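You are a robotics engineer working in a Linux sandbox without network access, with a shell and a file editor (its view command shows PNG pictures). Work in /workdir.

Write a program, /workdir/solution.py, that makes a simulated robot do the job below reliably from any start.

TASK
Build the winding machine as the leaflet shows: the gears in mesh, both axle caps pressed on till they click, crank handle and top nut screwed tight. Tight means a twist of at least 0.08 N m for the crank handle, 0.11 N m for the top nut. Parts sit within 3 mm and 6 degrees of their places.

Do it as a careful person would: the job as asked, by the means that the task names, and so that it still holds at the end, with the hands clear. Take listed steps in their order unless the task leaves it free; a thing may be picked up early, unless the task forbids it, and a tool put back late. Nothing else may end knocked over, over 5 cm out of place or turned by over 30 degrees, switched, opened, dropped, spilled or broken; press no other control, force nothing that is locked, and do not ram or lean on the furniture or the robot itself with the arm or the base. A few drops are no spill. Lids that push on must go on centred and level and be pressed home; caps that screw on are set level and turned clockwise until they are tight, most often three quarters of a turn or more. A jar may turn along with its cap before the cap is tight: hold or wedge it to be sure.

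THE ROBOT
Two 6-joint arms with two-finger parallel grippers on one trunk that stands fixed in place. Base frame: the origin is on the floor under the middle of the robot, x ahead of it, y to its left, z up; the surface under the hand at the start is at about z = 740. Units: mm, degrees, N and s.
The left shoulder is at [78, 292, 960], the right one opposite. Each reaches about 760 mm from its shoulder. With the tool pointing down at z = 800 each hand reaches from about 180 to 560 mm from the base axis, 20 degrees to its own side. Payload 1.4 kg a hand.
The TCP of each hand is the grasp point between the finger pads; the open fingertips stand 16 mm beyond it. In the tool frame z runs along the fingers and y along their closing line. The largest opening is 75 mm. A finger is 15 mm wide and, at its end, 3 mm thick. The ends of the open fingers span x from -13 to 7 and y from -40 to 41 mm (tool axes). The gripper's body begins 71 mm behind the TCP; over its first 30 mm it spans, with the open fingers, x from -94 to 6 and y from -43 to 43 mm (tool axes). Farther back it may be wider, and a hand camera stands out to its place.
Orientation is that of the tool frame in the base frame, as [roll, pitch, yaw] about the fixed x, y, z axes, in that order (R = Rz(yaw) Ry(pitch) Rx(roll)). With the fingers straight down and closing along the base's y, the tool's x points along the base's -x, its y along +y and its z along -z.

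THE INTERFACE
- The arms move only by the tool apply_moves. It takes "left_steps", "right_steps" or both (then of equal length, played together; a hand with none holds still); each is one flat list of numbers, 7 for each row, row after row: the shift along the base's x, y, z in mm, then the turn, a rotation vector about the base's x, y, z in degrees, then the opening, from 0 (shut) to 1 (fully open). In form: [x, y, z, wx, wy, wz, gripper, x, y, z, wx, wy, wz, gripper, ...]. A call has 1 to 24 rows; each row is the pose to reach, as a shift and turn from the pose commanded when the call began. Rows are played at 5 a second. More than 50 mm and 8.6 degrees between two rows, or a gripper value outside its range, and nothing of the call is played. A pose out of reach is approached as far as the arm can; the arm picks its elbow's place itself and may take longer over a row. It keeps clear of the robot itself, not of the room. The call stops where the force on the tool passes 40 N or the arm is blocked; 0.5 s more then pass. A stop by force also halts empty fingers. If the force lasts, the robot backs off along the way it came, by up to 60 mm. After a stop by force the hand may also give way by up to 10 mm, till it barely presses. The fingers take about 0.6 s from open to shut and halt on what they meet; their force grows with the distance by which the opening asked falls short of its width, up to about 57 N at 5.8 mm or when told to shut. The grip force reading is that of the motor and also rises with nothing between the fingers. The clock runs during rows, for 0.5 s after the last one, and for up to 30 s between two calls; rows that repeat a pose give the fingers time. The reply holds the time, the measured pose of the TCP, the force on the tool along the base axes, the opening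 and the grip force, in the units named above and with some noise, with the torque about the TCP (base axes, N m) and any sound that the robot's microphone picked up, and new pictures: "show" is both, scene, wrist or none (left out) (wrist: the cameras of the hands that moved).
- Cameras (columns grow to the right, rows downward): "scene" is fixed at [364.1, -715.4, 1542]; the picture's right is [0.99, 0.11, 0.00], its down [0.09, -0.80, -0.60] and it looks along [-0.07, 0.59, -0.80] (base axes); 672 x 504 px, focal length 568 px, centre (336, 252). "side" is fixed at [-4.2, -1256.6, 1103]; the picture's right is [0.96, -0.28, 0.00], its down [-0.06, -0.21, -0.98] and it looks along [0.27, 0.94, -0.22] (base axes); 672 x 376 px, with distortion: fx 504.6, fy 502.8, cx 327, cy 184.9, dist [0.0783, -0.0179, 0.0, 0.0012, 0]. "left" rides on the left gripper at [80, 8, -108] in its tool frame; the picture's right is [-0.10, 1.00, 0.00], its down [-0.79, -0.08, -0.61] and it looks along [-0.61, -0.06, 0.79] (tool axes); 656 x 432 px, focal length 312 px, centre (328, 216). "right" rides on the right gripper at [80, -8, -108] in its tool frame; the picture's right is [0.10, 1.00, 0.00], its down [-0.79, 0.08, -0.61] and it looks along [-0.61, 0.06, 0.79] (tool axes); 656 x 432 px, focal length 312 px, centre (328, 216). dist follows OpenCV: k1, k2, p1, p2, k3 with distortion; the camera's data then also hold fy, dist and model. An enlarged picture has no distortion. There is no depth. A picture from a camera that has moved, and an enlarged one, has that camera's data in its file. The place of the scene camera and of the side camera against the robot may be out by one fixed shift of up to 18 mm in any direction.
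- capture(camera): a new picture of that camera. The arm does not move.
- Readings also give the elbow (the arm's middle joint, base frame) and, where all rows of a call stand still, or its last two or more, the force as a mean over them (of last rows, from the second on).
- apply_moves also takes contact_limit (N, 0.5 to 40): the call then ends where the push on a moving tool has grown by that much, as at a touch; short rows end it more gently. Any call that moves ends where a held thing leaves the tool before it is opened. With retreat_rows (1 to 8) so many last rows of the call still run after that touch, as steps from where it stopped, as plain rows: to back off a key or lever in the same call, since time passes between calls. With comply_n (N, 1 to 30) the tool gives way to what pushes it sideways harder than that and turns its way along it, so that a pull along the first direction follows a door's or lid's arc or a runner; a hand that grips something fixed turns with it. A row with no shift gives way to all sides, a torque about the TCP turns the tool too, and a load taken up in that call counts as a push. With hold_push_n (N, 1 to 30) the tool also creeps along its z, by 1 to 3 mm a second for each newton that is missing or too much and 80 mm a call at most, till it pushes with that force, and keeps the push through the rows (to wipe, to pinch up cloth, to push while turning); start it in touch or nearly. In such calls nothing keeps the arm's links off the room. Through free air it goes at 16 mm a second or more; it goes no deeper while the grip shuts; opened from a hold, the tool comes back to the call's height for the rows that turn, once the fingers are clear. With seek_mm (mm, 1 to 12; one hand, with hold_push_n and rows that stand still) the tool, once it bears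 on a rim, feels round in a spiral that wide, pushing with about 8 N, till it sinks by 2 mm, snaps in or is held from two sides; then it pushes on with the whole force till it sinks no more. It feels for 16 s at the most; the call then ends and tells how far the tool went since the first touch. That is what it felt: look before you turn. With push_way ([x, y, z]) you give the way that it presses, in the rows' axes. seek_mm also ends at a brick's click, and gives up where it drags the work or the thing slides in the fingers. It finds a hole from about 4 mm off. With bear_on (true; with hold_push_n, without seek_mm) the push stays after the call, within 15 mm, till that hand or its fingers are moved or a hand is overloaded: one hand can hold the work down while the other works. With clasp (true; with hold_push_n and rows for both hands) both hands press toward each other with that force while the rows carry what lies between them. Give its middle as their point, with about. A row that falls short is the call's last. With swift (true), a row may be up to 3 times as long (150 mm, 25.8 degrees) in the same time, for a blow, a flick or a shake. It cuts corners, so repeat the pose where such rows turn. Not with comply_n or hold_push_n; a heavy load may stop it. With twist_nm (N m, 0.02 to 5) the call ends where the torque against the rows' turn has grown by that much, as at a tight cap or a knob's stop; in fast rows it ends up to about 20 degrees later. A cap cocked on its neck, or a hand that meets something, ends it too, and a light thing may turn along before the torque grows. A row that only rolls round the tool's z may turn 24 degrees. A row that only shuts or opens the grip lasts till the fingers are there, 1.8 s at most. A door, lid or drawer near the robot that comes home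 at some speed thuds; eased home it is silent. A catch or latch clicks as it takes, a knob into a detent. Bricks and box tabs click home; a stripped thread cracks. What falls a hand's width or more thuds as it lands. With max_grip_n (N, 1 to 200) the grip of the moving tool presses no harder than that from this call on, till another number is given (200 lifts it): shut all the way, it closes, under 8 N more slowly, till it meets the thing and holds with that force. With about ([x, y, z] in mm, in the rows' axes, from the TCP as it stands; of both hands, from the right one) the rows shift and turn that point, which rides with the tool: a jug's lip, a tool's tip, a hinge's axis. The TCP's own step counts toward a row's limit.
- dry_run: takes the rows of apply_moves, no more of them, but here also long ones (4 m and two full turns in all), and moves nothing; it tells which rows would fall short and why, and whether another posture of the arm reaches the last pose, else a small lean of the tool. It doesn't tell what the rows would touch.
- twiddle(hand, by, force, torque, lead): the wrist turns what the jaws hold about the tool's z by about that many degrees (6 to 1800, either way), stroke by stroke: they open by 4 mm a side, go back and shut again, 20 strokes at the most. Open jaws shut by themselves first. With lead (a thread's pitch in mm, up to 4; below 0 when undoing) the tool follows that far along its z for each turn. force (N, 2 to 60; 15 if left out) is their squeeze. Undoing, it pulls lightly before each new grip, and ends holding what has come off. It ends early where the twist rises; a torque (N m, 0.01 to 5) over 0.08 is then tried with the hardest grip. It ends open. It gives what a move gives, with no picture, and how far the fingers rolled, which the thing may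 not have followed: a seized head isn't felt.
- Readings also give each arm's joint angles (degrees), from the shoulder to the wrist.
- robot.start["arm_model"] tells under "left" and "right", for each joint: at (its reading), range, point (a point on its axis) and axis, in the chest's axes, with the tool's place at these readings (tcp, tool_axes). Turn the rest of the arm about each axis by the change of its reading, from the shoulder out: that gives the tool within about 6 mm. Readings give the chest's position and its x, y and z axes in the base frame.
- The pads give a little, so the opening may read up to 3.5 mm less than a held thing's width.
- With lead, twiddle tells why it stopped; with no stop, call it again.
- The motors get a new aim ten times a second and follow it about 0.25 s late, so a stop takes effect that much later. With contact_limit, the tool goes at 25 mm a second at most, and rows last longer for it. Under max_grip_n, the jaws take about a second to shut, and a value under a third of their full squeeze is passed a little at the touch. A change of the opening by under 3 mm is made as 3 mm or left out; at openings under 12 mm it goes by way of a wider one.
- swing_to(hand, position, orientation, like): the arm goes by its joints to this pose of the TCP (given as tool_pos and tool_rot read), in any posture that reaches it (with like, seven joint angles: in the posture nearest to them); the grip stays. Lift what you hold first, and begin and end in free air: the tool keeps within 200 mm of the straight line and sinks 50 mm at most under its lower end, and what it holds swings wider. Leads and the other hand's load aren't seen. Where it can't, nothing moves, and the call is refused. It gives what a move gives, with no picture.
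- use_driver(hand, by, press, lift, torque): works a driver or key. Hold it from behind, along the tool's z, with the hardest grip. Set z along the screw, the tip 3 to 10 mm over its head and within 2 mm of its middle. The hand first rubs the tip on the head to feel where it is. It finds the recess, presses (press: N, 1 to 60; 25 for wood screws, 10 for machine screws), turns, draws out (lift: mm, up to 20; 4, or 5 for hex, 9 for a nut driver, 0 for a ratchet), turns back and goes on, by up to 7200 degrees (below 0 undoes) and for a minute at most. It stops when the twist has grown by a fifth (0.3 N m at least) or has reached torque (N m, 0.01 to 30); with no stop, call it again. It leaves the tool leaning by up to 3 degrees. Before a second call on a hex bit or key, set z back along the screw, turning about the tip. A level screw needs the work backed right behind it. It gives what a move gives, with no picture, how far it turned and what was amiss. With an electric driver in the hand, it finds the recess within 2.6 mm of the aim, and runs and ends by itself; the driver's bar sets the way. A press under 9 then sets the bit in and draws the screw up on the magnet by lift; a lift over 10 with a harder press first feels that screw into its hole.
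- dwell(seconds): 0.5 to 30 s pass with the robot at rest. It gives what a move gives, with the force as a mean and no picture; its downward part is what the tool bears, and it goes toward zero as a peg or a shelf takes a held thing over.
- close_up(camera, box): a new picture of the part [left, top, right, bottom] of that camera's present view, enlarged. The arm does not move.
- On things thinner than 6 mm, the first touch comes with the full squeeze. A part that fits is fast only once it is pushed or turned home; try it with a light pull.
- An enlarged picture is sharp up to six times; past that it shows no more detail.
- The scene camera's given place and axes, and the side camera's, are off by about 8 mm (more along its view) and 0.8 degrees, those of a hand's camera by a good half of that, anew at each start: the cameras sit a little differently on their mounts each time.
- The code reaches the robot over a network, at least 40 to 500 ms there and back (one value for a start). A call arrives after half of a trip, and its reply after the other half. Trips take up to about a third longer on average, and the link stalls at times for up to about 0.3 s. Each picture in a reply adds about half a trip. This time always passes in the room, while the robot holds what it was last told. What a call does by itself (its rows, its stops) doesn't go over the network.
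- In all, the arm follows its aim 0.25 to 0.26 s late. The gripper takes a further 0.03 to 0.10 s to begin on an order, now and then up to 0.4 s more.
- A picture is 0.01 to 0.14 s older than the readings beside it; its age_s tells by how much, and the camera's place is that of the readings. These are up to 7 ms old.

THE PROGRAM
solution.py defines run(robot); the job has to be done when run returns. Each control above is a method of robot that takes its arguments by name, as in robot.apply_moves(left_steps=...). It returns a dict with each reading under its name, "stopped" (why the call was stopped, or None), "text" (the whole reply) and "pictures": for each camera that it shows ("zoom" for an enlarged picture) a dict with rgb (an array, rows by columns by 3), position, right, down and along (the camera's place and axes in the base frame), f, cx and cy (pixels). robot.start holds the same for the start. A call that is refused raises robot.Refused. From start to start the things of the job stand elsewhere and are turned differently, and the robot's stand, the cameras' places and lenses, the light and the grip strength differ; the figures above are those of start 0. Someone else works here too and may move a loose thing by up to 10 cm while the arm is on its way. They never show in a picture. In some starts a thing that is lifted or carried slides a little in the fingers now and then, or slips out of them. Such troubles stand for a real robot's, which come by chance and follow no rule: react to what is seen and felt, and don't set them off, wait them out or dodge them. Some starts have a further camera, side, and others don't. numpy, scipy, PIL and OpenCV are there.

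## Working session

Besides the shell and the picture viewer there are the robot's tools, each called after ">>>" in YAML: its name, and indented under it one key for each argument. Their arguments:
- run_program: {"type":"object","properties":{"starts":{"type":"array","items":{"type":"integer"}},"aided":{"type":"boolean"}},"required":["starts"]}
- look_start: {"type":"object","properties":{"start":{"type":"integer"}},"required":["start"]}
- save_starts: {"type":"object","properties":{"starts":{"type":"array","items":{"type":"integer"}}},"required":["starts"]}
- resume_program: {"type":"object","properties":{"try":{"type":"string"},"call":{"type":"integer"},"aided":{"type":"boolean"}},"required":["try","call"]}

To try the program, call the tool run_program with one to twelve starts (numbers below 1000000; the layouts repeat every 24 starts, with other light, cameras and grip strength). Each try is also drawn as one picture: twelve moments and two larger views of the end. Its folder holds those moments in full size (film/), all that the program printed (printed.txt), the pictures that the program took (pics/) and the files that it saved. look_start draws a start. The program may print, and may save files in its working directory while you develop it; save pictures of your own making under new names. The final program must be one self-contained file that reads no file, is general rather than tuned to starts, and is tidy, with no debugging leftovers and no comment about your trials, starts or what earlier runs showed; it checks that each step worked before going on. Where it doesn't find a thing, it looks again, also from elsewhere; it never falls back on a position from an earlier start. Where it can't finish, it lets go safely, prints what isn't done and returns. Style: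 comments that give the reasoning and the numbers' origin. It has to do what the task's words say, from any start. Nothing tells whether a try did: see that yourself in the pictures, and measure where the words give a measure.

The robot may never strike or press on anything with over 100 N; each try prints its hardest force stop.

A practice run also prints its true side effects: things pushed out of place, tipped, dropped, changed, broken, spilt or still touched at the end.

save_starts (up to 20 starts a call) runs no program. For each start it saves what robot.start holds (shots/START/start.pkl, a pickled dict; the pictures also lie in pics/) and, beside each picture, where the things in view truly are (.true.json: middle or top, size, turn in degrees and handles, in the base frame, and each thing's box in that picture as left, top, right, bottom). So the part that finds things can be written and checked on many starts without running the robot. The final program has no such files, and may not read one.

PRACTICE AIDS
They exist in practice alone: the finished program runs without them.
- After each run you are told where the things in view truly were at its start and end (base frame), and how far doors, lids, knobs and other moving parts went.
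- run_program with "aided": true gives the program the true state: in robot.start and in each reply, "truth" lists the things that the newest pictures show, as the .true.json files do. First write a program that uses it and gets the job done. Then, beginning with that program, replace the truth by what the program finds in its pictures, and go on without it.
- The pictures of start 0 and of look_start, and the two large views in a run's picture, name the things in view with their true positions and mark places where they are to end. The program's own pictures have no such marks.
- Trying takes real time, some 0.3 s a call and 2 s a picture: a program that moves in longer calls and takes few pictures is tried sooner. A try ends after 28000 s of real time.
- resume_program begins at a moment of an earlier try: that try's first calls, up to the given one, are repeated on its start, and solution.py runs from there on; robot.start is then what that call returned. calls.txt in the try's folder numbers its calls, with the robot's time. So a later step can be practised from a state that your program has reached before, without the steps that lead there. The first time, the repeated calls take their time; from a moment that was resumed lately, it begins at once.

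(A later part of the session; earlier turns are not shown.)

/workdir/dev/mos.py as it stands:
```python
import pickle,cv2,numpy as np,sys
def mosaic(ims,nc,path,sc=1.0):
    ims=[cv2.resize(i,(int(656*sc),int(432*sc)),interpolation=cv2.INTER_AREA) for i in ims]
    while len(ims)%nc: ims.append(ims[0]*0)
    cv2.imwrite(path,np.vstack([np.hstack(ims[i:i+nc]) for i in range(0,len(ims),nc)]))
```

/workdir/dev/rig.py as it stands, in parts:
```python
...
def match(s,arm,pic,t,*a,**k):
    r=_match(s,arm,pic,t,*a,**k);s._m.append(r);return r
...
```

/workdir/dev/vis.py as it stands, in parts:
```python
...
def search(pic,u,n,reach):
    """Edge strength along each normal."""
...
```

```bash
cd /workdir; cat > l.sh <<'E'
#!/bin/bash
# compact log: l.sh RUN_START [from-pattern] [width]
d=/workdir/runs/$(printf %03d ${1%_*})_start${1#*_}
sed -n "/${2:-.}/,\$p" $d/log.txt | grep -v "sc 0.[5-9]\|^tries\|^rect\|^flips\|^insert\|^At the\| clasp \| find \|^FOLLOW\|^Traceback\|^  File\|^    [a-z]" | grep -v '^    [ ~a-z^]*[~^]' | sed "s/', '/ /g; s/the commanded pose is now the measured one//" | cut -c1-${3:-170}
E
for s in 0 2 6; do echo "#### $s"; ./l.sh 40_$s "===== winding" | head -24; done; for s in 1 4; do echo "#### $s"; ./l.sh 40_$s "===== yarn pl" | head -40; done
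```

```text
#### 0
===== winding core
 442 take right winding core 33.0 -> 1.00
   445 l ing core f1870 sc 0.00 0.00 d [0. 0. 0. 0. 0. 0.] FAILED
recess [0. 0. 0. 0. 0. 0. 0. 0. 0. 0. 0. 0.]
   445 l ing core f1870 sc 0.00 d [0. 0. 0. 0. 0. 0.] FAILED
TROUBLE 445 the core's recess is not to be seen ['build:84 put_core:93 read_recess:89']
   460 l ing core f1870 sc 0.00 0.00 d [0. 0. 0. 0. 0. 0.] FAILED
recess [0. 0. 0. 0. 0. 0. 0. 0. 0. 0. 0. 0.]
   460 l ing core f1870 sc 0.00 d [0. 0. 0. 0. 0. 0.] FAILED
TROUBLE 460 the core's recess is not to be seen ['build:84 put_core:93 read_recess:89']
 480 set_down right -> 
   482 r base     f500 sc 0.40 0.63 d [20.2 -1.2 -1.1  0.   0.2 -0.1] 1.1s
 502 take right winding core 33.0 -> 1.00
   505 l ing core f1870 sc 0.00 0.00 d [0. 0. 0. 0. 0. 0.] FAILED
recess [0. 0. 0. 0. 0. 0. 0. 0. 0. 0. 0. 0.]
   505 l ing core f1870 sc 0.00 d [0. 0. 0. 0. 0. 0.] FAILED
TROUBLE 505 the core's recess is not to be seen ['build:84 put_core:93 read_recess:89']
   519 l ing core f1455 sc 0.00 0.00 d [0. 0. 0. 0. 0. 0.] FAILED
recess [0. 0. 0. 0. 0. 0. 0. 0. 0. 0. 0. 0.]
   519 l ing core f1455 sc 0.00 d [0. 0. 0. 0. 0. 0.] FAILED
TROUBLE 519 the core's recess is not to be seen ['build:84 put_core:93 read_recess:89']
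 539 set_down right -> 
   543 l dle gear f1486 sc 0.21 d [0. 0. 0. 0. 0. 0.] FAILED
   546 r base     f520 sc 0.39 0.39 d [0. 0. 0. 0. 0. 0.] FAILED
#### 2
===== winding core
 500 take right winding core 33.0 -> 1.00
   503 l ing core f1870 sc 0.00 0.00 d [0. 0. 0. 0. 0. 0.] FAILED
recess [0. 0. 0. 0. 0. 0. 0. 0. 0. 0. 0. 0.]
   503 l ing core f1870 sc 0.00 d [0. 0. 0. 0. 0. 0.] FAILED
TROUBLE 503 the core's recess is not to be seen ['build:84 put_core:93 read_recess:89']
   518 l ing core f1870 sc 0.00 0.00 d [0. 0. 0. 0. 0. 0.] FAILED
recess [0. 0. 0. 0. 0. 0. 0. 0. 0. 0. 0. 0.]
   518 l ing core f1870 sc 0.00 d [0. 0. 0. 0. 0. 0.] FAILED
TROUBLE 518 the core's recess is not to be seen ['build:84 put_core:93 read_recess:89']
 538 set_down right -> 
 565 take right winding core 33.0 -> 1.00
   568 l ing core f1870 sc 0.00 0.00 d [0. 0. 0. 0. 0. 0.] FAILED
recess [0. 0. 0. 0. 0. 0. 0. 0. 0. 0. 0. 0.]
   568 l ing core f1870 sc 0.00 d [0. 0. 0. 0. 0. 0.] FAILED
TROUBLE 568 the core's recess is not to be seen ['build:84 put_core:93 read_recess:89']
   582 l ing core f1502 sc 0.00 0.00 d [0. 0. 0. 0. 0. 0.] FAILED
recess [0. 0. 0. 0. 0. 0. 0. 0. 0. 0. 0. 0.]
   582 l ing core f1502 sc 0.00 d [0. 0. 0. 0. 0. 0.] FAILED
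TROUBLE 582 the core's recess is not to be seen ['build:84 put_core:93 read_recess:89']
 605 set_down right -> 
 629 take right winding core 33.0 -> 1.00
   632 l ing core f1870 sc 0.00 0.00 d [0. 0. 0. 0. 0. 0.] FAILED
recess [0. 0. 0. 0. 0. 0. 0. 0. 0. 0. 0. 0.]
#### 6
===== winding core
 512 take left winding core 35.0 -> 1.00
   517 r ing core f1870 sc 0.00 0.00 d [0. 0. 0. 0. 0. 0.] FAILED
recess [0. 0. 0. 0. 0. 0. 0. 0. 0. 0. 0. 0.]
   517 r ing core f1870 sc 0.00 d [0. 0. 0. 0. 0. 0.] FAILED
TROUBLE 517 the core's recess is not to be seen ['build:84 put_core:93 read_recess:89']
   531 l ing core f782 sc 0.37 0.59 d [-0.1 -1.5  0.4  2.2 -0.2 -0.1] 0.4s
   532 r ing core f1870 sc 0.00 0.00 d [0. 0. 0. 0. 0. 0.] FAILED
recess [0. 0. 0. 0. 0. 0. 0. 0. 0. 0. 0. 0.]
   532 r ing core f1870 sc 0.00 d [0. 0. 0. 0. 0. 0.] FAILED
TROUBLE 532 the core's recess is not to be seen ['build:84 put_core:93 read_recess:89']
   545 l ing core f784 sc 0.32 0.60 d [ 0.1 -0.8  1.1 -3.1  0.2  0.3] 0.4s
 552 set_down left -> 
 576 take right winding core 33.0 -> 1.00
   579 l ing core f1870 sc 0.00 0.00 d [0. 0. 0. 0. 0. 0.] FAILED
recess [0. 0. 0. 0. 0. 0. 0. 0. 0. 0. 0. 0.]
   579 l ing core f1870 sc 0.00 d [0. 0. 0. 0. 0. 0.] FAILED
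TROUBLE 579 the core's recess is not to be seen ['build:84 put_core:93 read_recess:89']
   594 l ing core f1870 sc 0.00 0.00 d [0. 0. 0. 0. 0. 0.] FAILED
recess [0. 0. 0. 0. 0. 0. 0. 0. 0. 0. 0. 0.]
   594 l ing core f1870 sc 0.00 d [0. 0. 0. 0. 0. 0.] FAILED
TROUBLE 594 the core's recess is not to be seen ['build:84 put_core:93 read_recess:89']
   608 r ing core f843 sc 0.35 0.65 d [-0.2 -0.1  1.8 -4.3 -0.5 -0.5] 0.3s
 615 set_down right -> 
#### 1
===== yarn plate
TROUBLE 429 the right arm fell 17 mm short ['build:82 see_gear:203 park:33 go:28 travel:184 follow:164']
   444 l base     f517 sc 0.40 0.64 d [  0.7 -10.6 -17.1   0.1  -0.1  -0.2] 1.0s
 462 take left yarn plate 38.7 -> 1.00
 468 bring left 105.0 -> 
   474 r dle gear f1144 sc 0.17 d [0. 0. 0. 0. 0. 0.] FAILED
   475 l dle gear f549 sc 0.37 d [0. 0. 0. 0. 0. 0.] FAILED
   478 r base     f1159 sc 0.48 0.51 d [-0.  0.  0. -0.  0. -0.] 0.8s
   478 r dle gear f1159 sc 0.21 d [0. 0. 0. 0. 0. 0.] FAILED
   479 l dle gear f554 sc 0.38 d [0. 0. 0. 0. 0. 0.] FAILED
   488 r base     f1159 sc 0.48 0.47 d [ 0.  -0.  -0.1  0.  -0.   0. ] 1.0s
   488 r dle gear f1159 sc 0.20 d [0. 0. 0. 0. 0. 0.] FAILED
   489 l dle gear f557 sc 0.39 d [0. 0. 0. 0. 0. 0.] FAILED
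 489 lower left 20.4 90.0 2.5 0.0 -> 27.56
   502 r dle gear f1150 sc 0.18 d [0. 0. 0. 0. 0. 0.] FAILED
   503 l dle gear f551 sc 0.38 d [0. 0. 0. 0. 0. 0.] FAILED
 503 lower left 20.4 90.0 2.5 0.0 -> 27.12
   506 r dle gear f1141 sc 0.16 d [0. 0. 0. 0. 0. 0.] FAILED
   507 l dle gear f570 sc 0.39 d [0. 0. 0. 0. 0. 0.] FAILED
   510 r dle gear f1141 sc 0.18 d [0. 0. 0. 0. 0. 0.] FAILED
   511 l dle gear f550 sc 0.35 d [0. 0. 0. 0. 0. 0.] FAILED
   520 r dle gear f1141 sc 0.19 d [0. 0. 0. 0. 0. 0.] FAILED
   521 l dle gear f550 sc 0.39 d [0. 0. 0. 0. 0. 0.] FAILED
 521 lower left 20.4 90.0 2.5 0.0 -> 27.91
TROUBLE 521 the yarn plate does not go on ['build:84 put_plate:68 enter:189']
rose 4.532678498445534
 544 set_down left -> 
 564 take left yarn plate 38.7 -> 1.00
   ## stop 565 stopped in row 6 (left hand): the held thing left the tool; 
TROUBLE 566 the left arm was stopped in row 6 (left hand): the held thing left the tool ['bring:230 go:28 travel:184 follow:160 send:125 heed:131']
 600 take left yarn plate 38.7 -> 1.00
 606 bring left 105.0 -> 
   612 r dle gear f1148 sc 0.16 d [0. 0. 0. 0. 0. 0.] FAILED
   613 l dle gear f557 sc 0.29 d [0. 0. 0. 0. 0. 0.] FAILED
   616 r base     f1155 sc 0.47 0.47 d [-0.  0.  0. -0.  0. -0.] 0.9s
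   616 r dle gear f1155 sc 0.19 d [0. 0. 0. 0. 0. 0.] FAILED
   617 l dle gear f563 sc 0.35 d [0. 0. 0. 0. 0. 0.] FAILED
   626 r base     f1154 sc 0.45 0.45 d [ 0.1 -0.  -0.2  0.  -0.   0. ] 0.9s
   626 r dle gear f1154 sc 0.17 d [0. 0. 0. 0. 0. 0.] FAILED
   627 l dle gear f560 sc 0.34 d [0. 0. 0. 0. 0. 0.] FAILED
#### 4
===== yarn plate
 395 take left yarn plate 38.7 -> 1.00
 401 bring left 105.0 -> 
   407 r dle gear f1152 sc 0.15 d [0. 0. 0. 0. 0. 0.] FAILED
   408 l dle gear f591 sc 0.23 d [0. 0. 0. 0. 0. 0.] FAILED
   411 r dle gear f1158 sc 0.14 d [0. 0. 0. 0. 0. 0.] FAILED
   412 l dle gear f574 sc 0.22 d [0. 0. 0. 0. 0. 0.] FAILED
   421 r dle gear f1157 sc 0.16 d [0. 0. 0. 0. 0. 0.] FAILED
   422 l dle gear f576 sc 0.24 d [0. 0. 0. 0. 0. 0.] FAILED
 422 lower left 20.4 90.0 2.5 0.0 -> 28.42
   425 r dle gear f1156 sc 0.19 d [0. 0. 0. 0. 0. 0.] FAILED
   426 l dle gear f577 sc 0.24 d [0. 0. 0. 0. 0. 0.] FAILED
   429 r dle gear f1156 sc 0.20 d [0. 0. 0. 0. 0. 0.] FAILED
   430 l dle gear f584 sc 0.22 d [0. 0. 0. 0. 0. 0.] FAILED
   439 r dle gear f1156 sc 0.21 d [0. 0. 0. 0. 0. 0.] FAILED
   440 l dle gear f575 sc 0.23 d [0. 0. 0. 0. 0. 0.] FAILED
 440 lower left 20.4 90.0 2.5 0.0 -> 28.29
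   442 l rn plate f907 sc 0.49 0.50 d [ 0.   0.   0.  -0.2  0.1  0.1] 0.6s
   443 r dle gear f1155 sc 0.18 d [0. 0. 0. 0. 0. 0.] FAILED
   444 l dle gear f574 sc 0.24 d [0. 0. 0. 0. 0. 0.] FAILED
   447 r dle gear f1155 sc 0.20 d [0. 0. 0. 0. 0. 0.] FAILED
   448 l dle gear f586 sc 0.25 d [0. 0. 0. 0. 0. 0.] FAILED
   457 r dle gear f1154 sc 0.23 d [0. 0. 0. 0. 0. 0.] FAILED
   458 l dle gear f577 sc 0.25 d [0. 0. 0. 0. 0. 0.] FAILED
 458 lower left 20.4 90.0 2.5 0.0 -> 28.19
TROUBLE 458 the yarn plate does not go on ['build:84 put_plate:68 enter:189']
rose 4.206853452304699
 477 bring left 105.0 -> 
   496 r dle gear f1140 sc 0.22 d [0. 0. 0. 0. 0. 0.] FAILED
   497 l dle gear f572 sc 0.24 d [0. 0. 0. 0. 0. 0.] FAILED
 497 lower left 20.4 90.0 2.5 0.0 -> 26.75
   500 r dle gear f1136 sc 0.22 d [0. 0. 0. 0. 0. 0.] FAILED
   501 l dle gear f588 sc 0.25 d [0. 0. 0. 0. 0. 0.] FAILED
   504 r dle gear f1136 sc 0.21 d [0. 0. 0. 0. 0. 0.] FAILED
   505 l dle gear f588 sc 0.25 d [0. 0. 0. 0. 0. 0.] FAILED
   513 r dle gear f1136 sc 0.24 d [0. 0. 0. 0. 0. 0.] FAILED
   514 l dle gear f578 sc 0.27 d [0. 0. 0. 0. 0. 0.] FAILED
 514 lower left 20.4 90.0 2.5 0.0 -> 27.74
   521 r dle gear f1137 sc 0.17 d [0. 0. 0. 0. 0. 0.] FAILED
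   522 l dle gear f573 sc 0.21 d [0. 0. 0. 0. 0. 0.] FAILED
```

```bash
cd /workdir; grep "dle gear" runs/040_start1/log.txt | sed -n '/^ *4[2-6]/p'; grep "dle gear" runs/040_start4/log.txt | sed -n '/^ *3[6-9]/p'; python3 - <<'E'
import sys,glob,cv2,numpy as np;sys.path.insert(0,'/workdir/dev')
from mos import mosaic
import re
fs=[]
for s,lo,hi in ((1,430,476),(4,360,409)):
    fs+=[f for f in sorted(glob.glob(f'runs/040_start{s}/d*gear.jpg')) if lo<=int(re.search(r'd(\d{4})',f)[1])<=hi][-3:]
print(fs)
ims=[cv2.imread(f) for f in fs]
mosaic([np.clip(i*1.3,0,255).astype('uint8') for i in ims],3,'/workdir/v/m.jpg',.75)
E
```

```text
   445 l dle gear f1222 sc 0.78 d [ 0.1 -0.1 -0.2  0.2  0.1 -0.1] 1.5s
   377 r dle gear f1459 sc 0.76 d [ 0.   0.1 -0.1 -0.1  0.1  0.2] 1.7s
['runs/040_start1/d0471gear.jpg', 'runs/040_start1/d0474gear.jpg', 'runs/040_start1/d0475gear.jpg', 'runs/040_start4/d0404gear.jpg', 'runs/040_start4/d0407gear.jpg', 'runs/040_start4/d0408gear.jpg']
```

View /workdir/v/m.jpg

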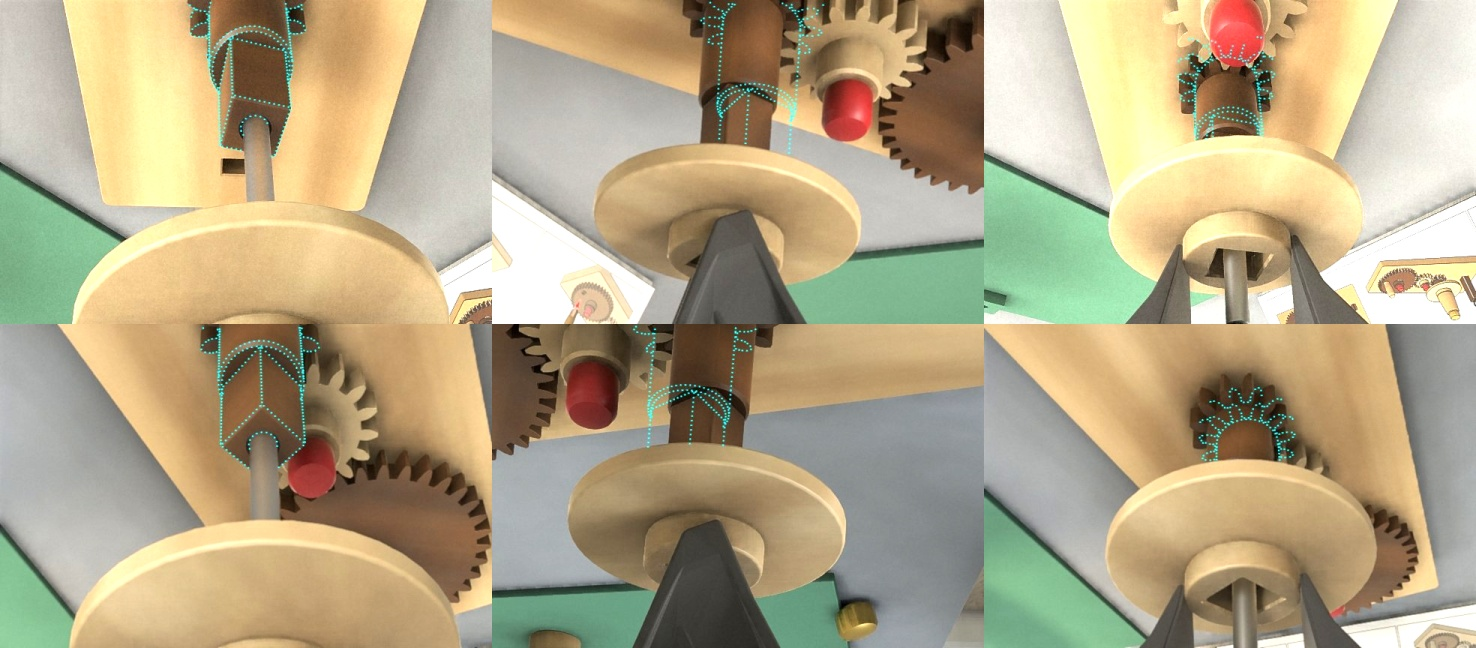

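```bash
cd /workdir; sed -n '/===== yarn plate/,/^ *413 /p' runs/040_start4/log.txt | cut -c1-130
```

```text
===== yarn plate
   376 r base     f519 sc 0.86 0.86 d [-1.2  0.4 -0.3 -0.1 -0.1  0.1] 1.1s
   377 r dle gear f1459 sc 0.76 d [ 0.   0.1 -0.1 -0.1  0.1  0.2] 1.7s
   380 l rn plate f1091 sc 0.75 d [ 1.5  0.4 -0.2 -0.1  0.1  0. ] 0.3s
 380 find yarn plate -> 
   383 l rn plate f796 sc 0.66 0.66 d [-0.1  0.9  0.3 -0.1  0.   0.2] 0.7s
   386 l rn plate f847 sc 0.64 0.64 d [-0.1  0.5  0.3 -0.1 -0.   0.1] 0.7s
   388 l rn plate f860 sc 0.64 0.64 d [ 0.  -0.1  0.3 -0.   0.   0. ] 0.8s
 392 clasp left yarn plate 38.7 -> 
   395 l rn plate f866 sc 0.65 0.65 d [-0.1 -0.1  0.1  0.1  0.5  0.6] 0.6s
 395 take left yarn plate 38.7 -> 1.00
   398 l rn plate f904 sc 0.52 0.52 d [ 0.  -0.   0.   0.   0.1 -0. ] 0.5s
   400 r base     f565 sc 0.78 0.80 d [ 0.1 -0.8 -0.9  0.1 -0.   0. ] 0.8s
 401 bring left 105.0 -> 
   402 l rn plate f906 sc 0.51 0.51 d [-0. -0.  0.  0.  0. -0.] 0.4s
   403 r base     f772 sc 0.77 0.78 d [ 0.2 -0.1  0.1 -0.   0.   0. ] 1.0s
   403 r dle gear f772 sc 0.79 d [ 0.   0.1  0.2 -0.1 -0.3 -0.1] 0.1s
   403 r rn plate f772 sc 0.66 d [ 0.1  1.  -0.7 -0.  -0.1 -0.2] 0.1s
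   404 l base     f856 sc 0.89 d [ 1.1 -0.4 -0.2  0.1  0.1  0.1] 0.1s
   404 l dle gear f856 sc 0.65 d [-0.  -0.  -0.2  0.1 -0.2 -0. ] 0.1s
   406 l rn plate f905 sc 0.52 0.53 d [ 0.  0.  0.  0.  0. -0.] 0.5s
   407 r base     f1152 sc 0.76 0.88 d [-6.5 -0.4  2.4  0.  -0.1 -0. ] 0.9s
   407 r dle gear f1152 sc 0.15 d [0. 0. 0. 0. 0. 0.] FAILED
   407 r rn plate f1152 sc 0.63 d [ 0.4 -0.3 -0.1 -0.  -0.   0.1] 0.1s
   408 l base     f591 sc 0.66 d [ 0.5 -0.4 -0.   0.1  0.1 -0.1] 0.2s
   408 l dle gear f591 sc 0.23 d [0. 0. 0. 0. 0. 0.] FAILED
   410 l rn plate f906 sc 0.50 0.51 d [ 0.  0.  0. -0.  0.  0.] 0.5s
   411 r base     f1158 sc 0.61 0.60 d [-0. -0. -0.  0. -0.  0.] 0.9s
   411 r dle gear f1158 sc 0.14 d [0. 0. 0. 0. 0. 0.] FAILED
   411 r rn plate f1158 sc 0.64 d [-1.6  0.4  1.2  0.   0.2 -0. ] 0.1s
   412 l base     f574 sc 0.64 d [-0.1  0.1 -0.1 -0.  -0.  -0. ] 0.1s
   412 l dle gear f574 sc 0.22 d [0. 0. 0. 0. 0. 0.] FAILED
   420 l rn plate f897 sc 0.53 0.53 d [-0.   0.   0.   0.2  0.1 -0.1] 0.6s
   421 r base     f1157 sc 0.53 0.52 d [-0.1 -0.  -0.2  0.  -0.   0. ] 0.9s
   421 r dle gear f1157 sc 0.16 d [0. 0. 0. 0. 0. 0.] FAILED
   421 r rn plate f1157 sc 0.63 d [ 0.4  0.5 -0.  -0.  -0.1  0.1] 0.1s
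   422 l base     f576 sc 0.79 d [-0.1 -0.9 -0.3  0.4 -0.1 -0.3] 0.2s
   422 l dle gear f576 sc 0.24 d [0. 0. 0. 0. 0. 0.] FAILED
 422 lower left 20.4 90.0 2.5 0.0 -> 28.42
   424 l rn plate f900 sc 0.50 0.50 d [ 0.   0.   0.  -0.2  0.1  0.1] 0.6s
   425 r base     f1156 sc 0.73 0.74 d [ 0.  0.  0. -0.  0. -0.] 0.8s
   425 r dle gear f1156 sc 0.19 d [0. 0. 0. 0. 0. 0.] FAILED
   425 r rn plate f1156 sc 0.64 d [ 0.3  0.1 -0.   0.1  0.   0.3] 0.2s
   426 l base     f577 sc 0.80 d [ 0.  -0.6 -0.3  0.2 -0.1 -0.1] 0.2s
   426 l dle gear f577 sc 0.24 d [0. 0. 0. 0. 0. 0.] FAILED
   428 l rn plate f908 sc 0.50 0.50 d [ 0.   0.   0.  -0.1 -0.   0.1] 0.4s
   429 r base     f1156 sc 0.60 0.60 d [ 0.  0.  0. -0.  0. -0.] 0.8s
   429 r dle gear f1156 sc 0.20 d [0. 0. 0. 0. 0. 0.] FAILED
   429 r rn plate f1156 sc 0.65 d [-0.3  0.2 -0.   0.1  0.   0. ] 0.1s
   430 l base     f584 sc 0.80 d [-0.1 -0.2 -0.1  0.1 -0.1  0. ] 0.1s
   430 l dle gear f584 sc 0.22 d [0. 0. 0. 0. 0. 0.] FAILED
   438 l rn plate f901 sc 0.51 0.51 d [-0.   0.   0.   0.3  0.   0.1] 0.6s
   439 r base     f1156 sc 0.55 0.55 d [-0.  -0.  -0.1  0.   0.  -0. ] 0.9s
   439 r dle gear f1156 sc 0.21 d [0. 0. 0. 0. 0. 0.] FAILED
   439 r rn plate f1156 sc 0.63 d [ 0.3 -0.1 -0.1  0.2  0.1  0.3] 0.1s
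   440 l base     f575 sc 0.80 d [-0.1 -0.2 -0.1  0.1 -0.1 -0.1] 0.2s
   440 l dle gear f575 sc 0.23 d [0. 0. 0. 0. 0. 0.] FAILED
 440 lower left 20.4 90.0 2.5 0.0 -> 28.29
   442 l rn plate f907 sc 0.49 0.50 d [ 0.   0.   0.  -0.2  0.1  0.1] 0.6s
   443 r base     f1155 sc 0.73 0.73 d [ 0.  0.  0. -0.  0. -0.] 1.0s
   443 r dle gear f1155 sc 0.18 d [0. 0. 0. 0. 0. 0.] FAILED
   443 r rn plate f1155 sc 0.64 d [-0.2 -0.2  0.5  0.1  0.1  0.2] 0.1s
   444 l base     f574 sc 0.76 d [-0.2 -0.2 -0.3  0.1 -0.1 -0.1] 0.2s
   444 l dle gear f574 sc 0.24 d [0. 0. 0. 0. 0. 0.] FAILED
   446 l rn plate f915 sc 0.50 0.50 d [-0.  -0.   0.  -0.  -0.   0.1] 0.5s
   447 r base     f1155 sc 0.66 0.65 d [ 0.  0.  0. -0.  0. -0.] 0.9s
   447 r dle gear f1155 sc 0.20 d [0. 0. 0. 0. 0. 0.] FAILED
   447 r rn plate f1155 sc 0.65 d [-0.2  0.2 -0.   0.1  0.   0. ] 0.1s
   448 l base     f586 sc 0.81 d [ 0.1 -0.2 -0.1  0.1 -0.  -0. ] 0.1s
   448 l dle gear f586 sc 0.25 d [0. 0. 0. 0. 0. 0.] FAILED
   456 l rn plate f907 sc 0.51 0.51 d [ 0.  -0.   0.   0.6 -0.1  0.1] 0.6s
   457 r base     f1154 sc 0.52 0.52 d [-0.  -0.  -0.1  0.   0.  -0. ] 1.0s
   457 r dle gear f1154 sc 0.23 d [0. 0. 0. 0. 0. 0.] FAILED
   457 r rn plate f1154 sc 0.63 d [ 0.1  0.1 -0.2  0.2  0.   0.2] 0.2s
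   458 l base     f577 sc 0.82 d [ 0.1 -0.3  0.   0.1 -0.  -0.1] 0.2s
   458 l dle gear f577 sc 0.25 d [0. 0. 0. 0. 0. 0.] FAILED
 458 lower left 20.4 90.0 2.5 0.0 -> 28.19
TROUBLE 458 the yarn plate does not go on ['build:84', 'put_plate:68', 'enter:189']
At the yarn plate: the yarn plate does not go on.
rose 4.206853452304699
   465 l rn plate f927 sc 0.52 0.52 d [-0.  -0.   0.  -0.1 -0.1  0. ] 0.4s
rect base 0.6482003 [448. -56.] 12.0
flips [(0.9687994972626658, 0.5776643568689144), (0.7635812151292463, 0.558468744445166)]
   470 r base     f586 sc 0.58 d [  2.   -8.5 -14.4  -0.   -1.    0.6] 1.2s
   474 l rn plate f927 sc 0.51 0.51 d [-0. -0.  0. -0. -0.  0.] 0.4s
   476 r base     f559 sc 0.77 0.79 d [ 0.5 -0.1 -1.2  0.  -0.1 -0. ] 0.8s
 477 bring left 105.0 -> 
   478 l rn plate f927 sc 0.51 0.51 d [-0. -0.  0. -0.  0. -0.] 0.4s
   479 r base     f782 sc 0.79 0.80 d [ 0.2  0.1 -0.2 -0.  -0.  -0. ] 0.7s
   479 r dle gear f782 sc 0.80 d [ 0.  -0.1 -0.  -0.2 -0.2 -0.1] 0.1s
   479 r rn plate f782 sc 0.68 d [-0.1  0.  -0.4 -0.  -0.1 -0. ] 0.1s
   480 l base     f840 sc 0.91 d [ 1.1 -0.2 -0.  -0.   0.1  0.1] 0.2s
   480 l dle gear f840 sc 0.64 d [-0.   0.1  0.   0.1 -0.1 -0.2] 0.1s
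   482 l rn plate f927 sc 0.54 0.54 d [ 0.  0. -0. -0. -0.  0.] 0.4s
   483 r base     f1141 sc 0.76 0.81 d [ 0.  0.  0. -0. -0.  0.] 0.9s
   483 r dle gear f1141 sc 0.79 d [ 0.2  0.   0.  -0.  -0.1  0. ] 0.1s
   483 r rn plate f1141 sc 0.63 d [ 0.4 -0.3  0.1 -0.1 -0.   0. ] 0.1s
   484 l base     f580 sc 0.89 d [ 0.5 -0.3 -0.1  0.1  0.1  0. ] 0.1s
   484 l dle gear f580 sc 0.69 d [-0.1  0.  -0.1  0.   0.2 -0.2] 0.1s
   486 l rn plate f926 sc 0.52 0.52 d [ 0.  0.  0. -0. -0.  0.] 0.5s
   487 r base     f1140 sc 0.60 0.64 d [ 0.  0.  0. -0.  0.  0.] 0.9s
   487 r dle gear f1140 sc 0.83 d [ 0.1  0.   0.  -0.1 -0.1 -0. ] 0.1s
   487 r rn plate f1140 sc 0.63 d [-0.3  0.2  0.1  0.   0.  -0. ] 0.1s
   488 l base     f575 sc 0.88 d [-0.4  0.2 -0.1 -0.  -0.   0. ] 0.1s
   488 l dle gear f575 sc 0.69 d [-0.1 -0.  -0.  -0.   0.2 -0.1] 0.1s
   495 l rn plate f917 sc 0.54 0.54 d [ 0.  0.  0. -0.  0.  0.] 0.5s
   496 r base     f1140 sc 0.52 0.58 d [ 4.1  0.3 -1.5  0.  -0.1  0. ] 0.9s
   496 r dle gear f1140 sc 0.22 d [0. 0. 0. 0. 0. 0.] FAILED
   496 r rn plate f1140 sc 0.62 d [ 0.2 -0.1  0.2  0.   0.   0.1] 0.1s
   497 l base     f572 sc 0.75 d [ 0.2  0.4 -0.1 -0.2  0.1  0.2] 0.2s
   497 l dle gear f572 sc 0.24 d [0. 0. 0. 0. 0. 0.] FAILED
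 497 lower left 20.4 90.0 2.5 0.0 -> 26.75
   499 l rn plate f915 sc 0.52 0.52 d [-0.  -0.   0.   0.1 -0.3  0. ] 0.6s
   500 r base     f1136 sc 0.74 0.74 d [ 0.  0.  0.  0. -0.  0.] 0.9s
   500 r dle gear f1136 sc 0.22 d [0. 0. 0. 0. 0. 0.] FAILED
   500 r rn plate f1136 sc 0.64 d [-0.3  0.4  0.3 -0.1 -0.  -0.1] 0.2s
   501 l base     f588 sc 0.76 d [ 0.5  0.2  0.  -0.1  0.1  0.1] 0.2s
   501 l dle gear f588 sc 0.25 d [0. 0. 0. 0. 0. 0.] FAILED
   503 l rn plate f924 sc 0.52 0.51 d [-0. -0.  0.  0. -0. -0.] 0.4s
   504 r base     f1136 sc 0.60 0.60 d [ 0.  0.  0. -0. -0.  0.] 1.0s
   504 r dle gear f1136 sc 0.21 d [0. 0. 0. 0. 0. 0.] FAILED
   504 r rn plate f1136 sc 0.64 d [ 0.2  0.  -0.1 -0.  -0.  -0. ] 0.1s
   505 l base     f588 sc 0.77 d [ 0.7 -0.4 -0.1  0.   0.1  0.1] 0.1s
   505 l dle gear f588 sc 0.25 d [0. 0. 0. 0. 0. 0.] FAILED
   512 l rn plate f915 sc 0.53 0.53 d [-0.  -0.   0.1  0.1  0.  -0.1] 0.6s
   513 r base     f1136 sc 0.52 0.52 d [-0.1 -0.  -0.2  0.  -0.   0. ] 1.0s
   513 r dle gear f1136 sc 0.24 d [0. 0. 0. 0. 0. 0.] FAILED
   513 r rn plate f1136 sc 0.63 d [-0.2 -0.4  0.7 -0.2 -0.  -0. ] 0.2s
   514 l base     f578 sc 0.74 d [ 0.4  0.3  0.1 -0.1  0.1  0. ] 0.2s
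   514 l dle gear f578 sc 0.27 d [0. 0. 0. 0. 0. 0.] FAILED
 514 lower left 20.4 90.0 2.5 0.0 -> 27.74
   516 l rn plate f915 sc 0.52 0.52 d [-0.  -0.1  0.1  0.1 -0.1 -0.1] 0.6s
   517 r base     f1136 sc 0.74 0.74 d [-0.  -0.  -0.1  0.  -0.   0. ] 0.9s
   517 r dle gear f1136 sc 0.80 d [-3.5 -0.2  0.8 -0.  -1.   0.2] 0.2s
   517 r rn plate f1136 sc 0.64 d [ 0.6  0.2 -0.3 -0.1 -0.1 -0. ] 0.2s
   518 l base     f570 sc 0.89 d [ 1.  -0.5  0.   0.1 -0.   0.1] 0.2s
   518 l dle gear f570 sc 0.69 d [-0.   0.1  0.1 -0.1  0.2 -0.2] 0.0s
   520 l rn plate f924 sc 0.54 0.54 d [-0.  -0.   0.   0.   0.1 -0. ] 0.5s
   521 r base     f1137 sc 0.64 0.84 d [-6.8 -0.5  2.   0.   0.  -0. ] 0.9s
   521 r dle gear f1137 sc 0.17 d [0. 0. 0. 0. 0. 0.] FAILED
   521 r rn plate f1137 sc 0.64 d [-0.5 -0.2  0.1 -0.   0.  -0. ] 0.1s
   522 l base     f573 sc 0.63 d [ 0.3  0.2  0.1 -0.  -0.  -0.1] 0.1s
   522 l dle gear f573 sc 0.21 d [0. 0. 0. 0. 0. 0.] FAILED
   530 l rn plate f917 sc 0.51 0.50 d [-0.  -0.   0.   0.5 -0.1 -0.1] 0.6s
   531 r base     f1144 sc 0.45 0.55 d [ 7.1  0.5 -3.1 -0.  -0.   0. ] 0.9s
   531 r dle gear f1144 sc 0.84 d [-0.3 -0.   0.2 -0.  -0.2  0.1] 0.1s
   531 r rn plate f1144 sc 0.62 d [ 0.3  0.3 -0.4  0.  -0.1  0. ] 0.2s
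   532 l base     f578 sc 0.90 d [ 0.7 -0.3 -0.   0.   0.1  0. ] 0.2s
   532 l dle gear f578 sc 0.69 d [-0.1  0.1 -0.  -0.   0.3 -0.2] 0.1s
 532 lower left 20.4 90.0 2.5 0.0 -> 28.04
TROUBLE 532 the yarn plate does not go on ['build:84', 'put_plate:68', 'enter:189']
At the yarn plate: the yarn plate does not go on.
rose 5.927457246675317
   539 l rn plate f933 sc 0.52 0.52 d [-0.  -0.   0.  -0.  -0.1  0. ] 0.5s
rect base 0.59226274 [432. -52.] 12.0
flips [(1.0743959312524984, 0.6859537025811977), (0.8353784673580742, 0.6323506990033723)]
   543 r base     f588 sc 0.69 d [-6.  -4.1 -7.  -0.  -1.   0.6] 1.2s
   546 l rn plate f934 sc 0.60 0.60 d [ 0. -0.  0. -0. -0. -0.] 0.4s
 553 set_down left -> 
   556 r base     f523 sc 0.86 0.86 d [-0.6  0.4 -0.1 -0.   0.  -0. ] 1.2s
   557 r dle gear f1460 sc 0.77 d [ 0.2 -0.  -0.4 -0.   0.2 -0. ] 1.8s
   560 l rn plate f1055 sc 0.75 d [ 1.  -0.6  0.   0.1 -0.7  0.4] 0.3s
 560 find yarn plate -> 
   566 r rn plate f717 sc 0.63 0.63 d [ 1.8  2.4  2.8 -0.5  0.2  0.3] 0.7s
   569 r rn plate f753 sc 0.62 0.62 d [-0.3  0.3  0.4 -0.1  0.1 -0. ] 0.7s
   571 r rn plate f761 sc 0.61 0.61 d [ 0.2  0.2  0.2 -0.   0.1 -0. ] 0.7s
 575 clasp right yarn plate 38.7 -> 
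   578 r rn plate f766 sc 0.67 0.67 d [ 0.1  0.  -0.1  0.   0.3  0. ] 0.6s
 578 take right yarn plate 38.7 -> 1.00
   581 r rn plate f795 sc 0.56 0.57 d [-0.   0.  -0.1  0.  -0.  -0. ] 0.4s
   583 l base     f564 sc 0.74 0.77 d [ 1.1  0.2 -0.3 -0.1  0.1 -0. ] 0.9s
 584 bring right 105.0 -> 
   585 r rn plate f796 sc 0.54 0.54 d [-0.  0. -0.  0. -0.  0.] 0.4s
   586 l base     f788 sc 0.73 0.72 d [ 0.   0.1 -0.  -0.  -0.  -0.1] 0.8s
   586 l dle gear f788 sc 0.74 d [-0.2  0.1  0.  -0.2 -0.2 -0.1] 0.1s
   586 l rn plate f788 sc 0.65 d [ 0.2  0.4  0.2 -0.2  0.   0. ] 0.1s
   587 r base     f811 sc 0.94 d [-0.3 -0.  -0.  -0.  -0.1 -0. ] 0.1s
   587 r dle gear f811 sc 0.75 d [ 0.   0.  -0.1 -0.  -0.  -0.1] 0.1s
   589 r rn plate f796 sc 0.54 0.54 d [ 0.  0.  0. -0. -0.  0.] 0.5s
   590 l base     f1190 sc 0.76 0.88 d [ 4.9 -0.4  1.6  0.   0.1 -0. ] 0.9s
   590 l dle gear f1190 sc 0.20 d [0. 0. 0. 0. 0. 0.] FAILED
   590 l rn plate f1190 sc 0.65 d [ 0.   0.2  0.3 -0.1 -0.  -0. ] 0.1s
   591 r base     f573 sc 0.79 d [-0.4 -0.3 -0.   0.1 -0.1  0.3] 0.2s
   591 r dle gear f573 sc 0.25 d [0. 0. 0. 0. 0. 0.] FAILED
   593 r rn plate f796 sc 0.53 0.53 d [-0.  0.  0. -0.  0. -0.] 0.5s
   594 l base     f1205 sc 0.64 0.77 d [ 6.6 -0.5  1.8  0.   0.1 -0. ] 0.9s
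   594 l dle gear f1205 sc 0.11 d [0. 0. 0. 0. 0. 0.] FAILED
   594 l rn plate f1205 sc 0.64 d [ 0.  -0.2 -0.2  0.   0.  -0. ] 0.1s
   595 r base     f578 sc 0.64 d [-0.   0.1 -0.1  0.  -0.1  0. ] 0.1s
   595 r dle gear f578 sc 0.22 d [0. 0. 0. 0. 0. 0.] FAILED
   603 r rn plate f788 sc 0.53 0.53 d [ 0.   0.   0.  -0.2 -0.1  0. ] 0.4s
   604 l base     f1207 sc 0.55 0.56 d [ 0.  -0.  -0.1  0.   0.  -0. ] 0.8s
   604 l dle gear f1207 sc 0.10 d [0. 0. 0. 0. 0. 0.] FAILED
   604 l rn plate f1207 sc 0.64 d [-0.4  0.1  0.5 -0.  -0.1 -0.1] 0.1s
   605 r base     f564 sc 0.67 d [-0.4  0.1  0.  -0.  -0.1  0. ] 0.2s
   605 r dle gear f564 sc 0.24 d [0. 0. 0. 0. 0. 0.] FAILED
 605 lower right 20.4 90.0 2.5 0.0 -> 27.95
   607 r rn plate f785 sc 0.53 0.54 d [ 0.  -0.   0.  -0.   0.1 -0. ] 0.6s
   608 l base     f1208 sc 0.64 0.62 d [ 0. -0. -0.  0.  0. -0.] 0.8s
   608 l dle gear f1208 sc 0.10 d [0. 0. 0. 0. 0. 0.] FAILED
   608 l rn plate f1208 sc 0.65 d [ 0.1 -0.1  0.3 -0.1 -0.1 -0. ] 0.1s
   609 r base     f575 sc 0.63 d [-0.1 -0.3 -0.2  0.1 -0.   0.1] 0.2s
   609 r dle gear f575 sc 0.22 d [0. 0. 0. 0. 0. 0.] FAILED
   611 r rn plate f792 sc 0.51 0.51 d [ 0.   0.   0.  -0.1  0.  -0. ] 0.5s
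   612 l base     f1208 sc 0.59 0.58 d [ 0. -0. -0.  0.  0. -0.] 0.8s
   612 l dle gear f1208 sc 0.12 d [0. 0. 0. 0. 0. 0.] FAILED
   612 l rn plate f1208 sc 0.64 d [-0.2 -0.2  0.  -0.  -0.  -0.1] 0.1s
   613 r base     f566 sc 0.61 d [-0.   0.2 -0.  -0.  -0.   0. ] 0.1s
   613 r dle gear f566 sc 0.22 d [0. 0. 0. 0. 0. 0.] FAILED
   621 r rn plate f785 sc 0.53 0.52 d [ 0.  -0.   0.1 -0.2 -0.   0. ] 0.6s
   622 l base     f1208 sc 0.57 0.57 d [ 0.  -0.  -0.1  0.  -0.   0. ] 0.9s
   622 l dle gear f1208 sc 0.13 d [0. 0. 0. 0. 0. 0.] FAILED
   622 l rn plate f1208 sc 0.65 d [-0.   0.2  0.1 -0.  -0.  -0.1] 0.1s
   623 r base     f564 sc 0.66 d [-0.6  0.   0.2 -0.  -0.1 -0. ] 0.2s
   623 r dle gear f564 sc 0.21 d [0. 0. 0. 0. 0. 0.] FAILED
 623 lower right 20.4 90.0 2.5 0.0 -> 27.86
   625 r rn plate f784 sc 0.54 0.54 d [ 0.  -0.   0.1 -0.1  0.1  0. ] 0.6s
   626 l base     f1208 sc 0.64 0.64 d [ 0.  -0.  -0.1  0.  -0.   0. ] 0.9s
   626 l dle gear f1208 sc 0.10 d [0. 0. 0. 0. 0. 0.] FAILED
   626 l rn plate f1208 sc 0.65 d [-0.1 -0.2  0.  -0.1 -0.  -0. ] 0.1s
   627 r base     f578 sc 0.66 d [-0.2 -0.4 -0.2  0.1 -0.   0.1] 0.2s
   627 r dle gear f578 sc 0.25 d [0. 0. 0. 0. 0. 0.] FAILED
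   629 r rn plate f790 sc 0.52 0.52 d [ 0.  0.  0. -0.  0. -0.] 0.4s
   630 l base     f1208 sc 0.59 0.59 d [ 0. -0. -0.  0.  0.  0.] 0.9s
   630 l dle gear f1208 sc 0.12 d [0. 0. 0. 0. 0. 0.] FAILED
   630 l rn plate f1208 sc 0.64 d [ 0.1 -0.   0.1  0.  -0.  -0. ] 0.1s
   631 r base     f569 sc 0.59 d [ 0.3 -0.1 -0.2  0.   0.   0. ] 0.1s
   631 r dle gear f569 sc 0.24 d [0. 0. 0. 0. 0. 0.] FAILED
   639 r rn plate f783 sc 0.52 0.52 d [ 0.   0.   0.1 -0.2 -0.1  0. ] 0.6s
   640 l base     f1208 sc 0.56 0.56 d [ 0.1 -0.  -0.2  0.   0.  -0. ] 0.9s
   640 l dle gear f1208 sc 0.10 d [0. 0. 0. 0. 0. 0.] FAILED
   640 l rn plate f1208 sc 0.65 d [-0.1  0.2  0.5 -0.  -0.1 -0.1] 0.1s
   641 r base     f566 sc 0.64 d [-0.3  0.1  0.2 -0.  -0.  -0. ] 0.2s
   641 r dle gear f566 sc 0.24 d [0. 0. 0. 0. 0. 0.] FAILED
 641 lower right 20.4 90.0 2.5 0.0 -> 27.93
TROUBLE 641 the yarn plate does not go on ['build:84', 'put_plate:68', 'enter:189']
At the yarn plate: the yarn plate does not go on.
rose 6.279015800360298
   648 r rn plate f789 sc 0.56 0.56 d [ 0. -0.  0. -0.  0. -0.] 0.4s
rect base 0.6122439 [436. -68.] 12.0
flips [(1.068204693711432, 0.7083352286652385), (0.8954835621252251, 0.6414542112711676)]
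   653 l base     f595 sc 0.71 d [ 4.  -2.7 -5.7 -0.2 -1.1  0.6] 1.2s
TROUBLE 656 the right arm fell 20 mm short ['build:84', 'put_plate:66', 'bring:230', 'go:28', 'travel:184', 'follow:164']
FOLLOW 656 the right arm fell 20 mm short from [-19.19   1.9  105.22  74.01  92.11 -20.49] to [ 8.88  9.44 91.82 68.61 95.77 -3.19
At the yarn plate: the right arm fell 20 mm short.
   662 r rn plate f789 sc 0.56 0.56 d [ 0. -0.  0. -0. -0.  0.] 0.4s
rect base 0.5800539 [432. -68.] 12.0
flips [(1.137438259365226, 0.7421561505529366), (0.8018124994461872, 0.6196425007117322)]
   666 l base     f568 sc 0.74 d [ 3.4 -1.9 -4.  -0.2 -1.1  0.7] 1.2s
TROUBLE 669 the right arm fell 20 mm short ['build:80', 'recover:61', 'set_down:187', 'go:28', 'travel:184', 'follow:164']
FOLLOW 669 the right arm fell 20 mm short from [-19.09   1.83 105.33  74.09  92.08 -20.5 ] to [-20.15  -9.88 106.17  69.81  94.97 
At the yarn plate: the right arm fell 20 mm short.
   675 r rn plate f789 sc 0.58 0.58 d [ 0.  0. -0. -0.  0. -0.] 0.4s
rect base 0.5753343 [432. -72.] 12.0
flips [(1.0846291871061564, 0.6623227571789548), (0.713331498233893, 0.5506932977455578)]
   679 l base     f569 sc 0.66 d [ 6.4 -3.6 -6.3 -0.2 -1.1  0.7] 1.2s
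TROUBLE 682 the right arm fell 23 mm short ['build:84', 'put_plate:66', 'bring:230', 'go:28', 'travel:184', 'follow:164']
FOLLOW 682 the right arm fell 23 mm short from [-19.3    2.15 104.92  74.17  92.03 -20.5 ] to [ 8.88  9.51 91.73 68.7  95.71 -3.19
At the yarn plate: the right arm fell 23 mm short.
TROUBLE 682 the yarn plate could not be fitted ['build:92']
Traceback (most recent call last):
  File "/workdir/dev/rig.py", line 89, in run
    try: f(robot)
         ~^^^^^^^
  File "solution.py", line 9, in run
    whole(w)
    ~~~~~^^^
  File "/workdir/dev/rig.py", line 70, in whole
    print('=====',st[0]);w.build(*st)
                         ~~~~~~~^^^^^
  File "/workdir/src/l_run.py", line 92, in build
    raise Trouble(f"the {name} could not be fitted")
a_math.Trouble: the yarn plate could not be fitted
```

```bash
cd /workdir; grep -h "^FOLLOW" runs/040_start*/log.txt | sed 's/the commanded.*one//' | cut -c1-300 | head -14; echo; cat runs/037_start*/log.txt runs/040_start*/log.txt | python3 -c "
import sys,re,numpy as np
for l in sys.stdin:
    m=re.match(r' +(\d+) (\w) (.{8}) f(\d+) sc (0\.\d+) (0\.\d+) d \[(.*)\]',l)
    if m and float(m[6])>max(float(m[5])+.05,.42): print(m[1],m[2],m[3].strip()[-4:],m[4],m[5],m[6],round(np.linalg.norm(np.array(m[7].split(),float)[:3]),1),end=' | ')
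" | cut -c1-3800
```

```text
FOLLOW 196 the right arm fell 16 mm short from [-18.27   6.1  100.2   79.15  88.59 -13.91] to [  4.23  53.58  46.35  66.85  83.2  -10.69] at [  4.32  53.21  44.99  66.07  83.19 -10.4 ] [4.3, 53.2, 0.0, 45.0, 66.1, 83.2, -10.4] [ 557.92 -260.63  900.75] [4.0, -0.2, 0.1]
FOLLOW 359 the right arm fell 19 mm short from [46.63 59.89 35.74 66.96 82.08 -8.7 ] to [46.69 59.18 47.99 53.97 81.99 -8.51] at [46.69 57.82 46.73 54.71 82.1  -8.57] [46.7, 57.8, 0.0, 46.7, 54.7, 82.1, -8.6] [410.54 114.53 859.51] [-5.0, -4.5, -2.1]
FOLLOW 429 the right arm fell 17 mm short from [46.64 60.15 48.25 54.08 81.76 -8.59] to [46.64 61.63 31.72 69.13 81.76 -8.59] at [46.6  63.66 31.09 68.51 81.8  -8.72] [46.6, 63.7, 0.0, 31.1, 68.5, 81.8, -8.7] [406.57 110.27 874.62] [2.9, 3.1, 1.7]
FOLLOW 566 the left arm was stopped in row 6 (left hand): the held thing left the tool from [ 56.97  27.09 115.75   8.18  93.17   5.52] to [45.38 28.62 66.03 55.72 92.73  4.23] at [48.96 27.79 84.11 38.41 92.73  4.3 ] [49.0, 27.8, 0.0, 84.1, 38.4, 92.7, 4.3] [374.99 -49.05 916.14] [-1.6, 2.7, -1.3]
FOLLOW 95 the right arm was stopped in row 10 (right hand): the held thing left the tool from [-40.47 -11.24 149.74  24.48  58.71 -72.91] to [ -3.58  -2.58  93.86  70.37  72.47 -37.5 ] at [ -4.44  -2.93  95.53  69.2   72.51 -38.08] [-4.4, -2.9, 0.0, 95.5, 69.2, 72.5, -38.1] [ 350.7  -300.73 1032.44]
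FOLLOW 699 the right arm was stopped in row 18 (right hand): the held thing left the tool from [ 41.07  22.92  95.37  62.27  88.08 -73.58] to [27.78 23.2  94.96 62.45 87.85 72.84] at [29.6  28.22 86.86 61.46 89.12 33.44] [29.6, 28.2, 0.0, 86.9, 61.5, 89.1, 33.4] [366.8  -90.91 898.93] [-0.1, 0.9, -0
FOLLOW 325 the right arm fell 18 mm short from [-7.81 62.49 52.22 43.64 92.99  0.57] to [-7.81 63.19 28.   67.17 92.99  0.57] at [-7.75 65.65 26.22 66.88 92.96  0.6 ] [-7.8, 65.6, 0.0, 26.2, 66.9, 93.0, 0.6] [ 606.23 -389.58  880.33] [2.9, -0.2, 0.8]
FOLLOW 656 the right arm fell 20 mm short from [-19.19   1.9  105.22  74.01  92.11 -20.49] to [ 8.88  9.44 91.82 68.61 95.77 -3.19] at [ 8.63  9.19 92.42 62.97 95.5  -3.57] [8.6, 9.2, 0.0, 92.4, 63.0, 95.5, -3.6] [ 394.22 -269.24  988.7 ] [-0.1, 0.1, -1.2]
FOLLOW 669 the right arm fell 20 mm short from [-19.09   1.83 105.33  74.09  92.08 -20.5 ] to [-20.15  -9.88 106.17  69.81  94.97 -10.06] at [-20.13 -10.05 106.04  64.81  95.09 -10.03] [-20.1, -10.0, 0.0, 106.1, 64.8, 95.1, -10.0] [ 298.84 -415.88 1016.35] [-0.2, 0.0, 0.3]
FOLLOW 682 the right arm fell 23 mm short from [-19.3    2.15 104.92  74.17  92.03 -20.5 ] to [ 8.88  9.51 91.73 68.7  95.71 -3.19] at [ 8.97  9.79 91.51 63.09 95.83 -3.12] [9.0, 9.8, 0.0, 91.5, 63.1, 95.8, -3.1] [ 397.51 -267.38  989.74] [0.4, 0.6, -0.2]
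FOLLOW 648 the right arm was stopped in row 8 (right hand): the held thing left the tool from [ 53.46  27.59 105.04  27.45  90.94   3.9 ] to [  9.42  -2.79 108.27  32.19  36.63  -0.55] at [ 21.36   5.04 107.53  30.91  51.85   0.49] [21.4, 5.0, 0.0, 107.5, 30.9, 51.8, 0.5] [376.31 -67.73 992.23] [0.8
FOLLOW 750 the left arm fell 16 mm short from [-22.27  -4.07 110.41  70.08  91.31 -22.07] to [ 3.09 60.18 35.71 59.33 92.12  3.12] at [ 3.05 61.91 35.69 59.18 92.1   2.99] [3.1, 61.9, 0.0, 35.7, 59.2, 92.1, 3.0] [617.64 277.43 860.21] [5.2, -0.3, 0.9]

88 r base 312 0.26 0.46 5.1 | 124 r base 544 0.57 0.66 1.5 | 94 r gear 767 0.32 0.79 5.2 | 207 r gear 579 0.61 0.84 1.1 | 276 l  cap 1870 0.67 0.79 3.9 | 357 r  cap 1830 0.59 0.69 3.7 | 364 l  cap 1868 0.28 0.83 4.5 | 420 l  cap 1870 0.39 0.70 0.8 | 431 l  cap 1870 0.64 0.70 0.5 | 441 l base 503 0.64 0.76 1.2 | 403 r base 1204 0.45 0.69 6.2 | 411 r base 1186 0.43 0.74 6.0 | 482 r base 500 0.40 0.63 20.3 | 105 r gear 713 0.31 0.68 5.3 | 221 r gear 688 0.27 0.70 0.5 | 444 l base 517 0.40 0.64 20.1 | 474 r base 1144 0.66 0.87 7.1 | 492 r base 1157 0.63 0.76 5.8 | 502 r base 1150 0.53 0.62 7.1 | 612 r base 1148 0.68 0.86 7.2 | 723 r base 1148 0.67 0.89 7.2 | 798 r base 1141 0.70 0.85 6.8 | 517 l core 777 0.48 0.63 1.7 | 602 r base 994 0.53 0.81 1.9 | 1173 l uide 735 0.80 0.89 2.9 | 155 r base 514 0.65 0.87 1.4 | 407 r base 1152 0.76 0.88 6.9 | 496 r base 1140 0.52 0.58 4.4 | 521 r base 1137 0.64 0.84 7.1 | 531 r base 1144 0.45 0.55 7.8 | 590 l base 1190 0.76 0.88 5.2 | 594 l base 1205 0.64 0.77 6.9 | 213 r gear 613 0.32 0.84 0.2 | 531 l core 782 0.37 0.59 1.6 | 545 l core 784 0.32 0.60 1.4 | 608 r core 843 0.35 0.65 1.8 | 
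```

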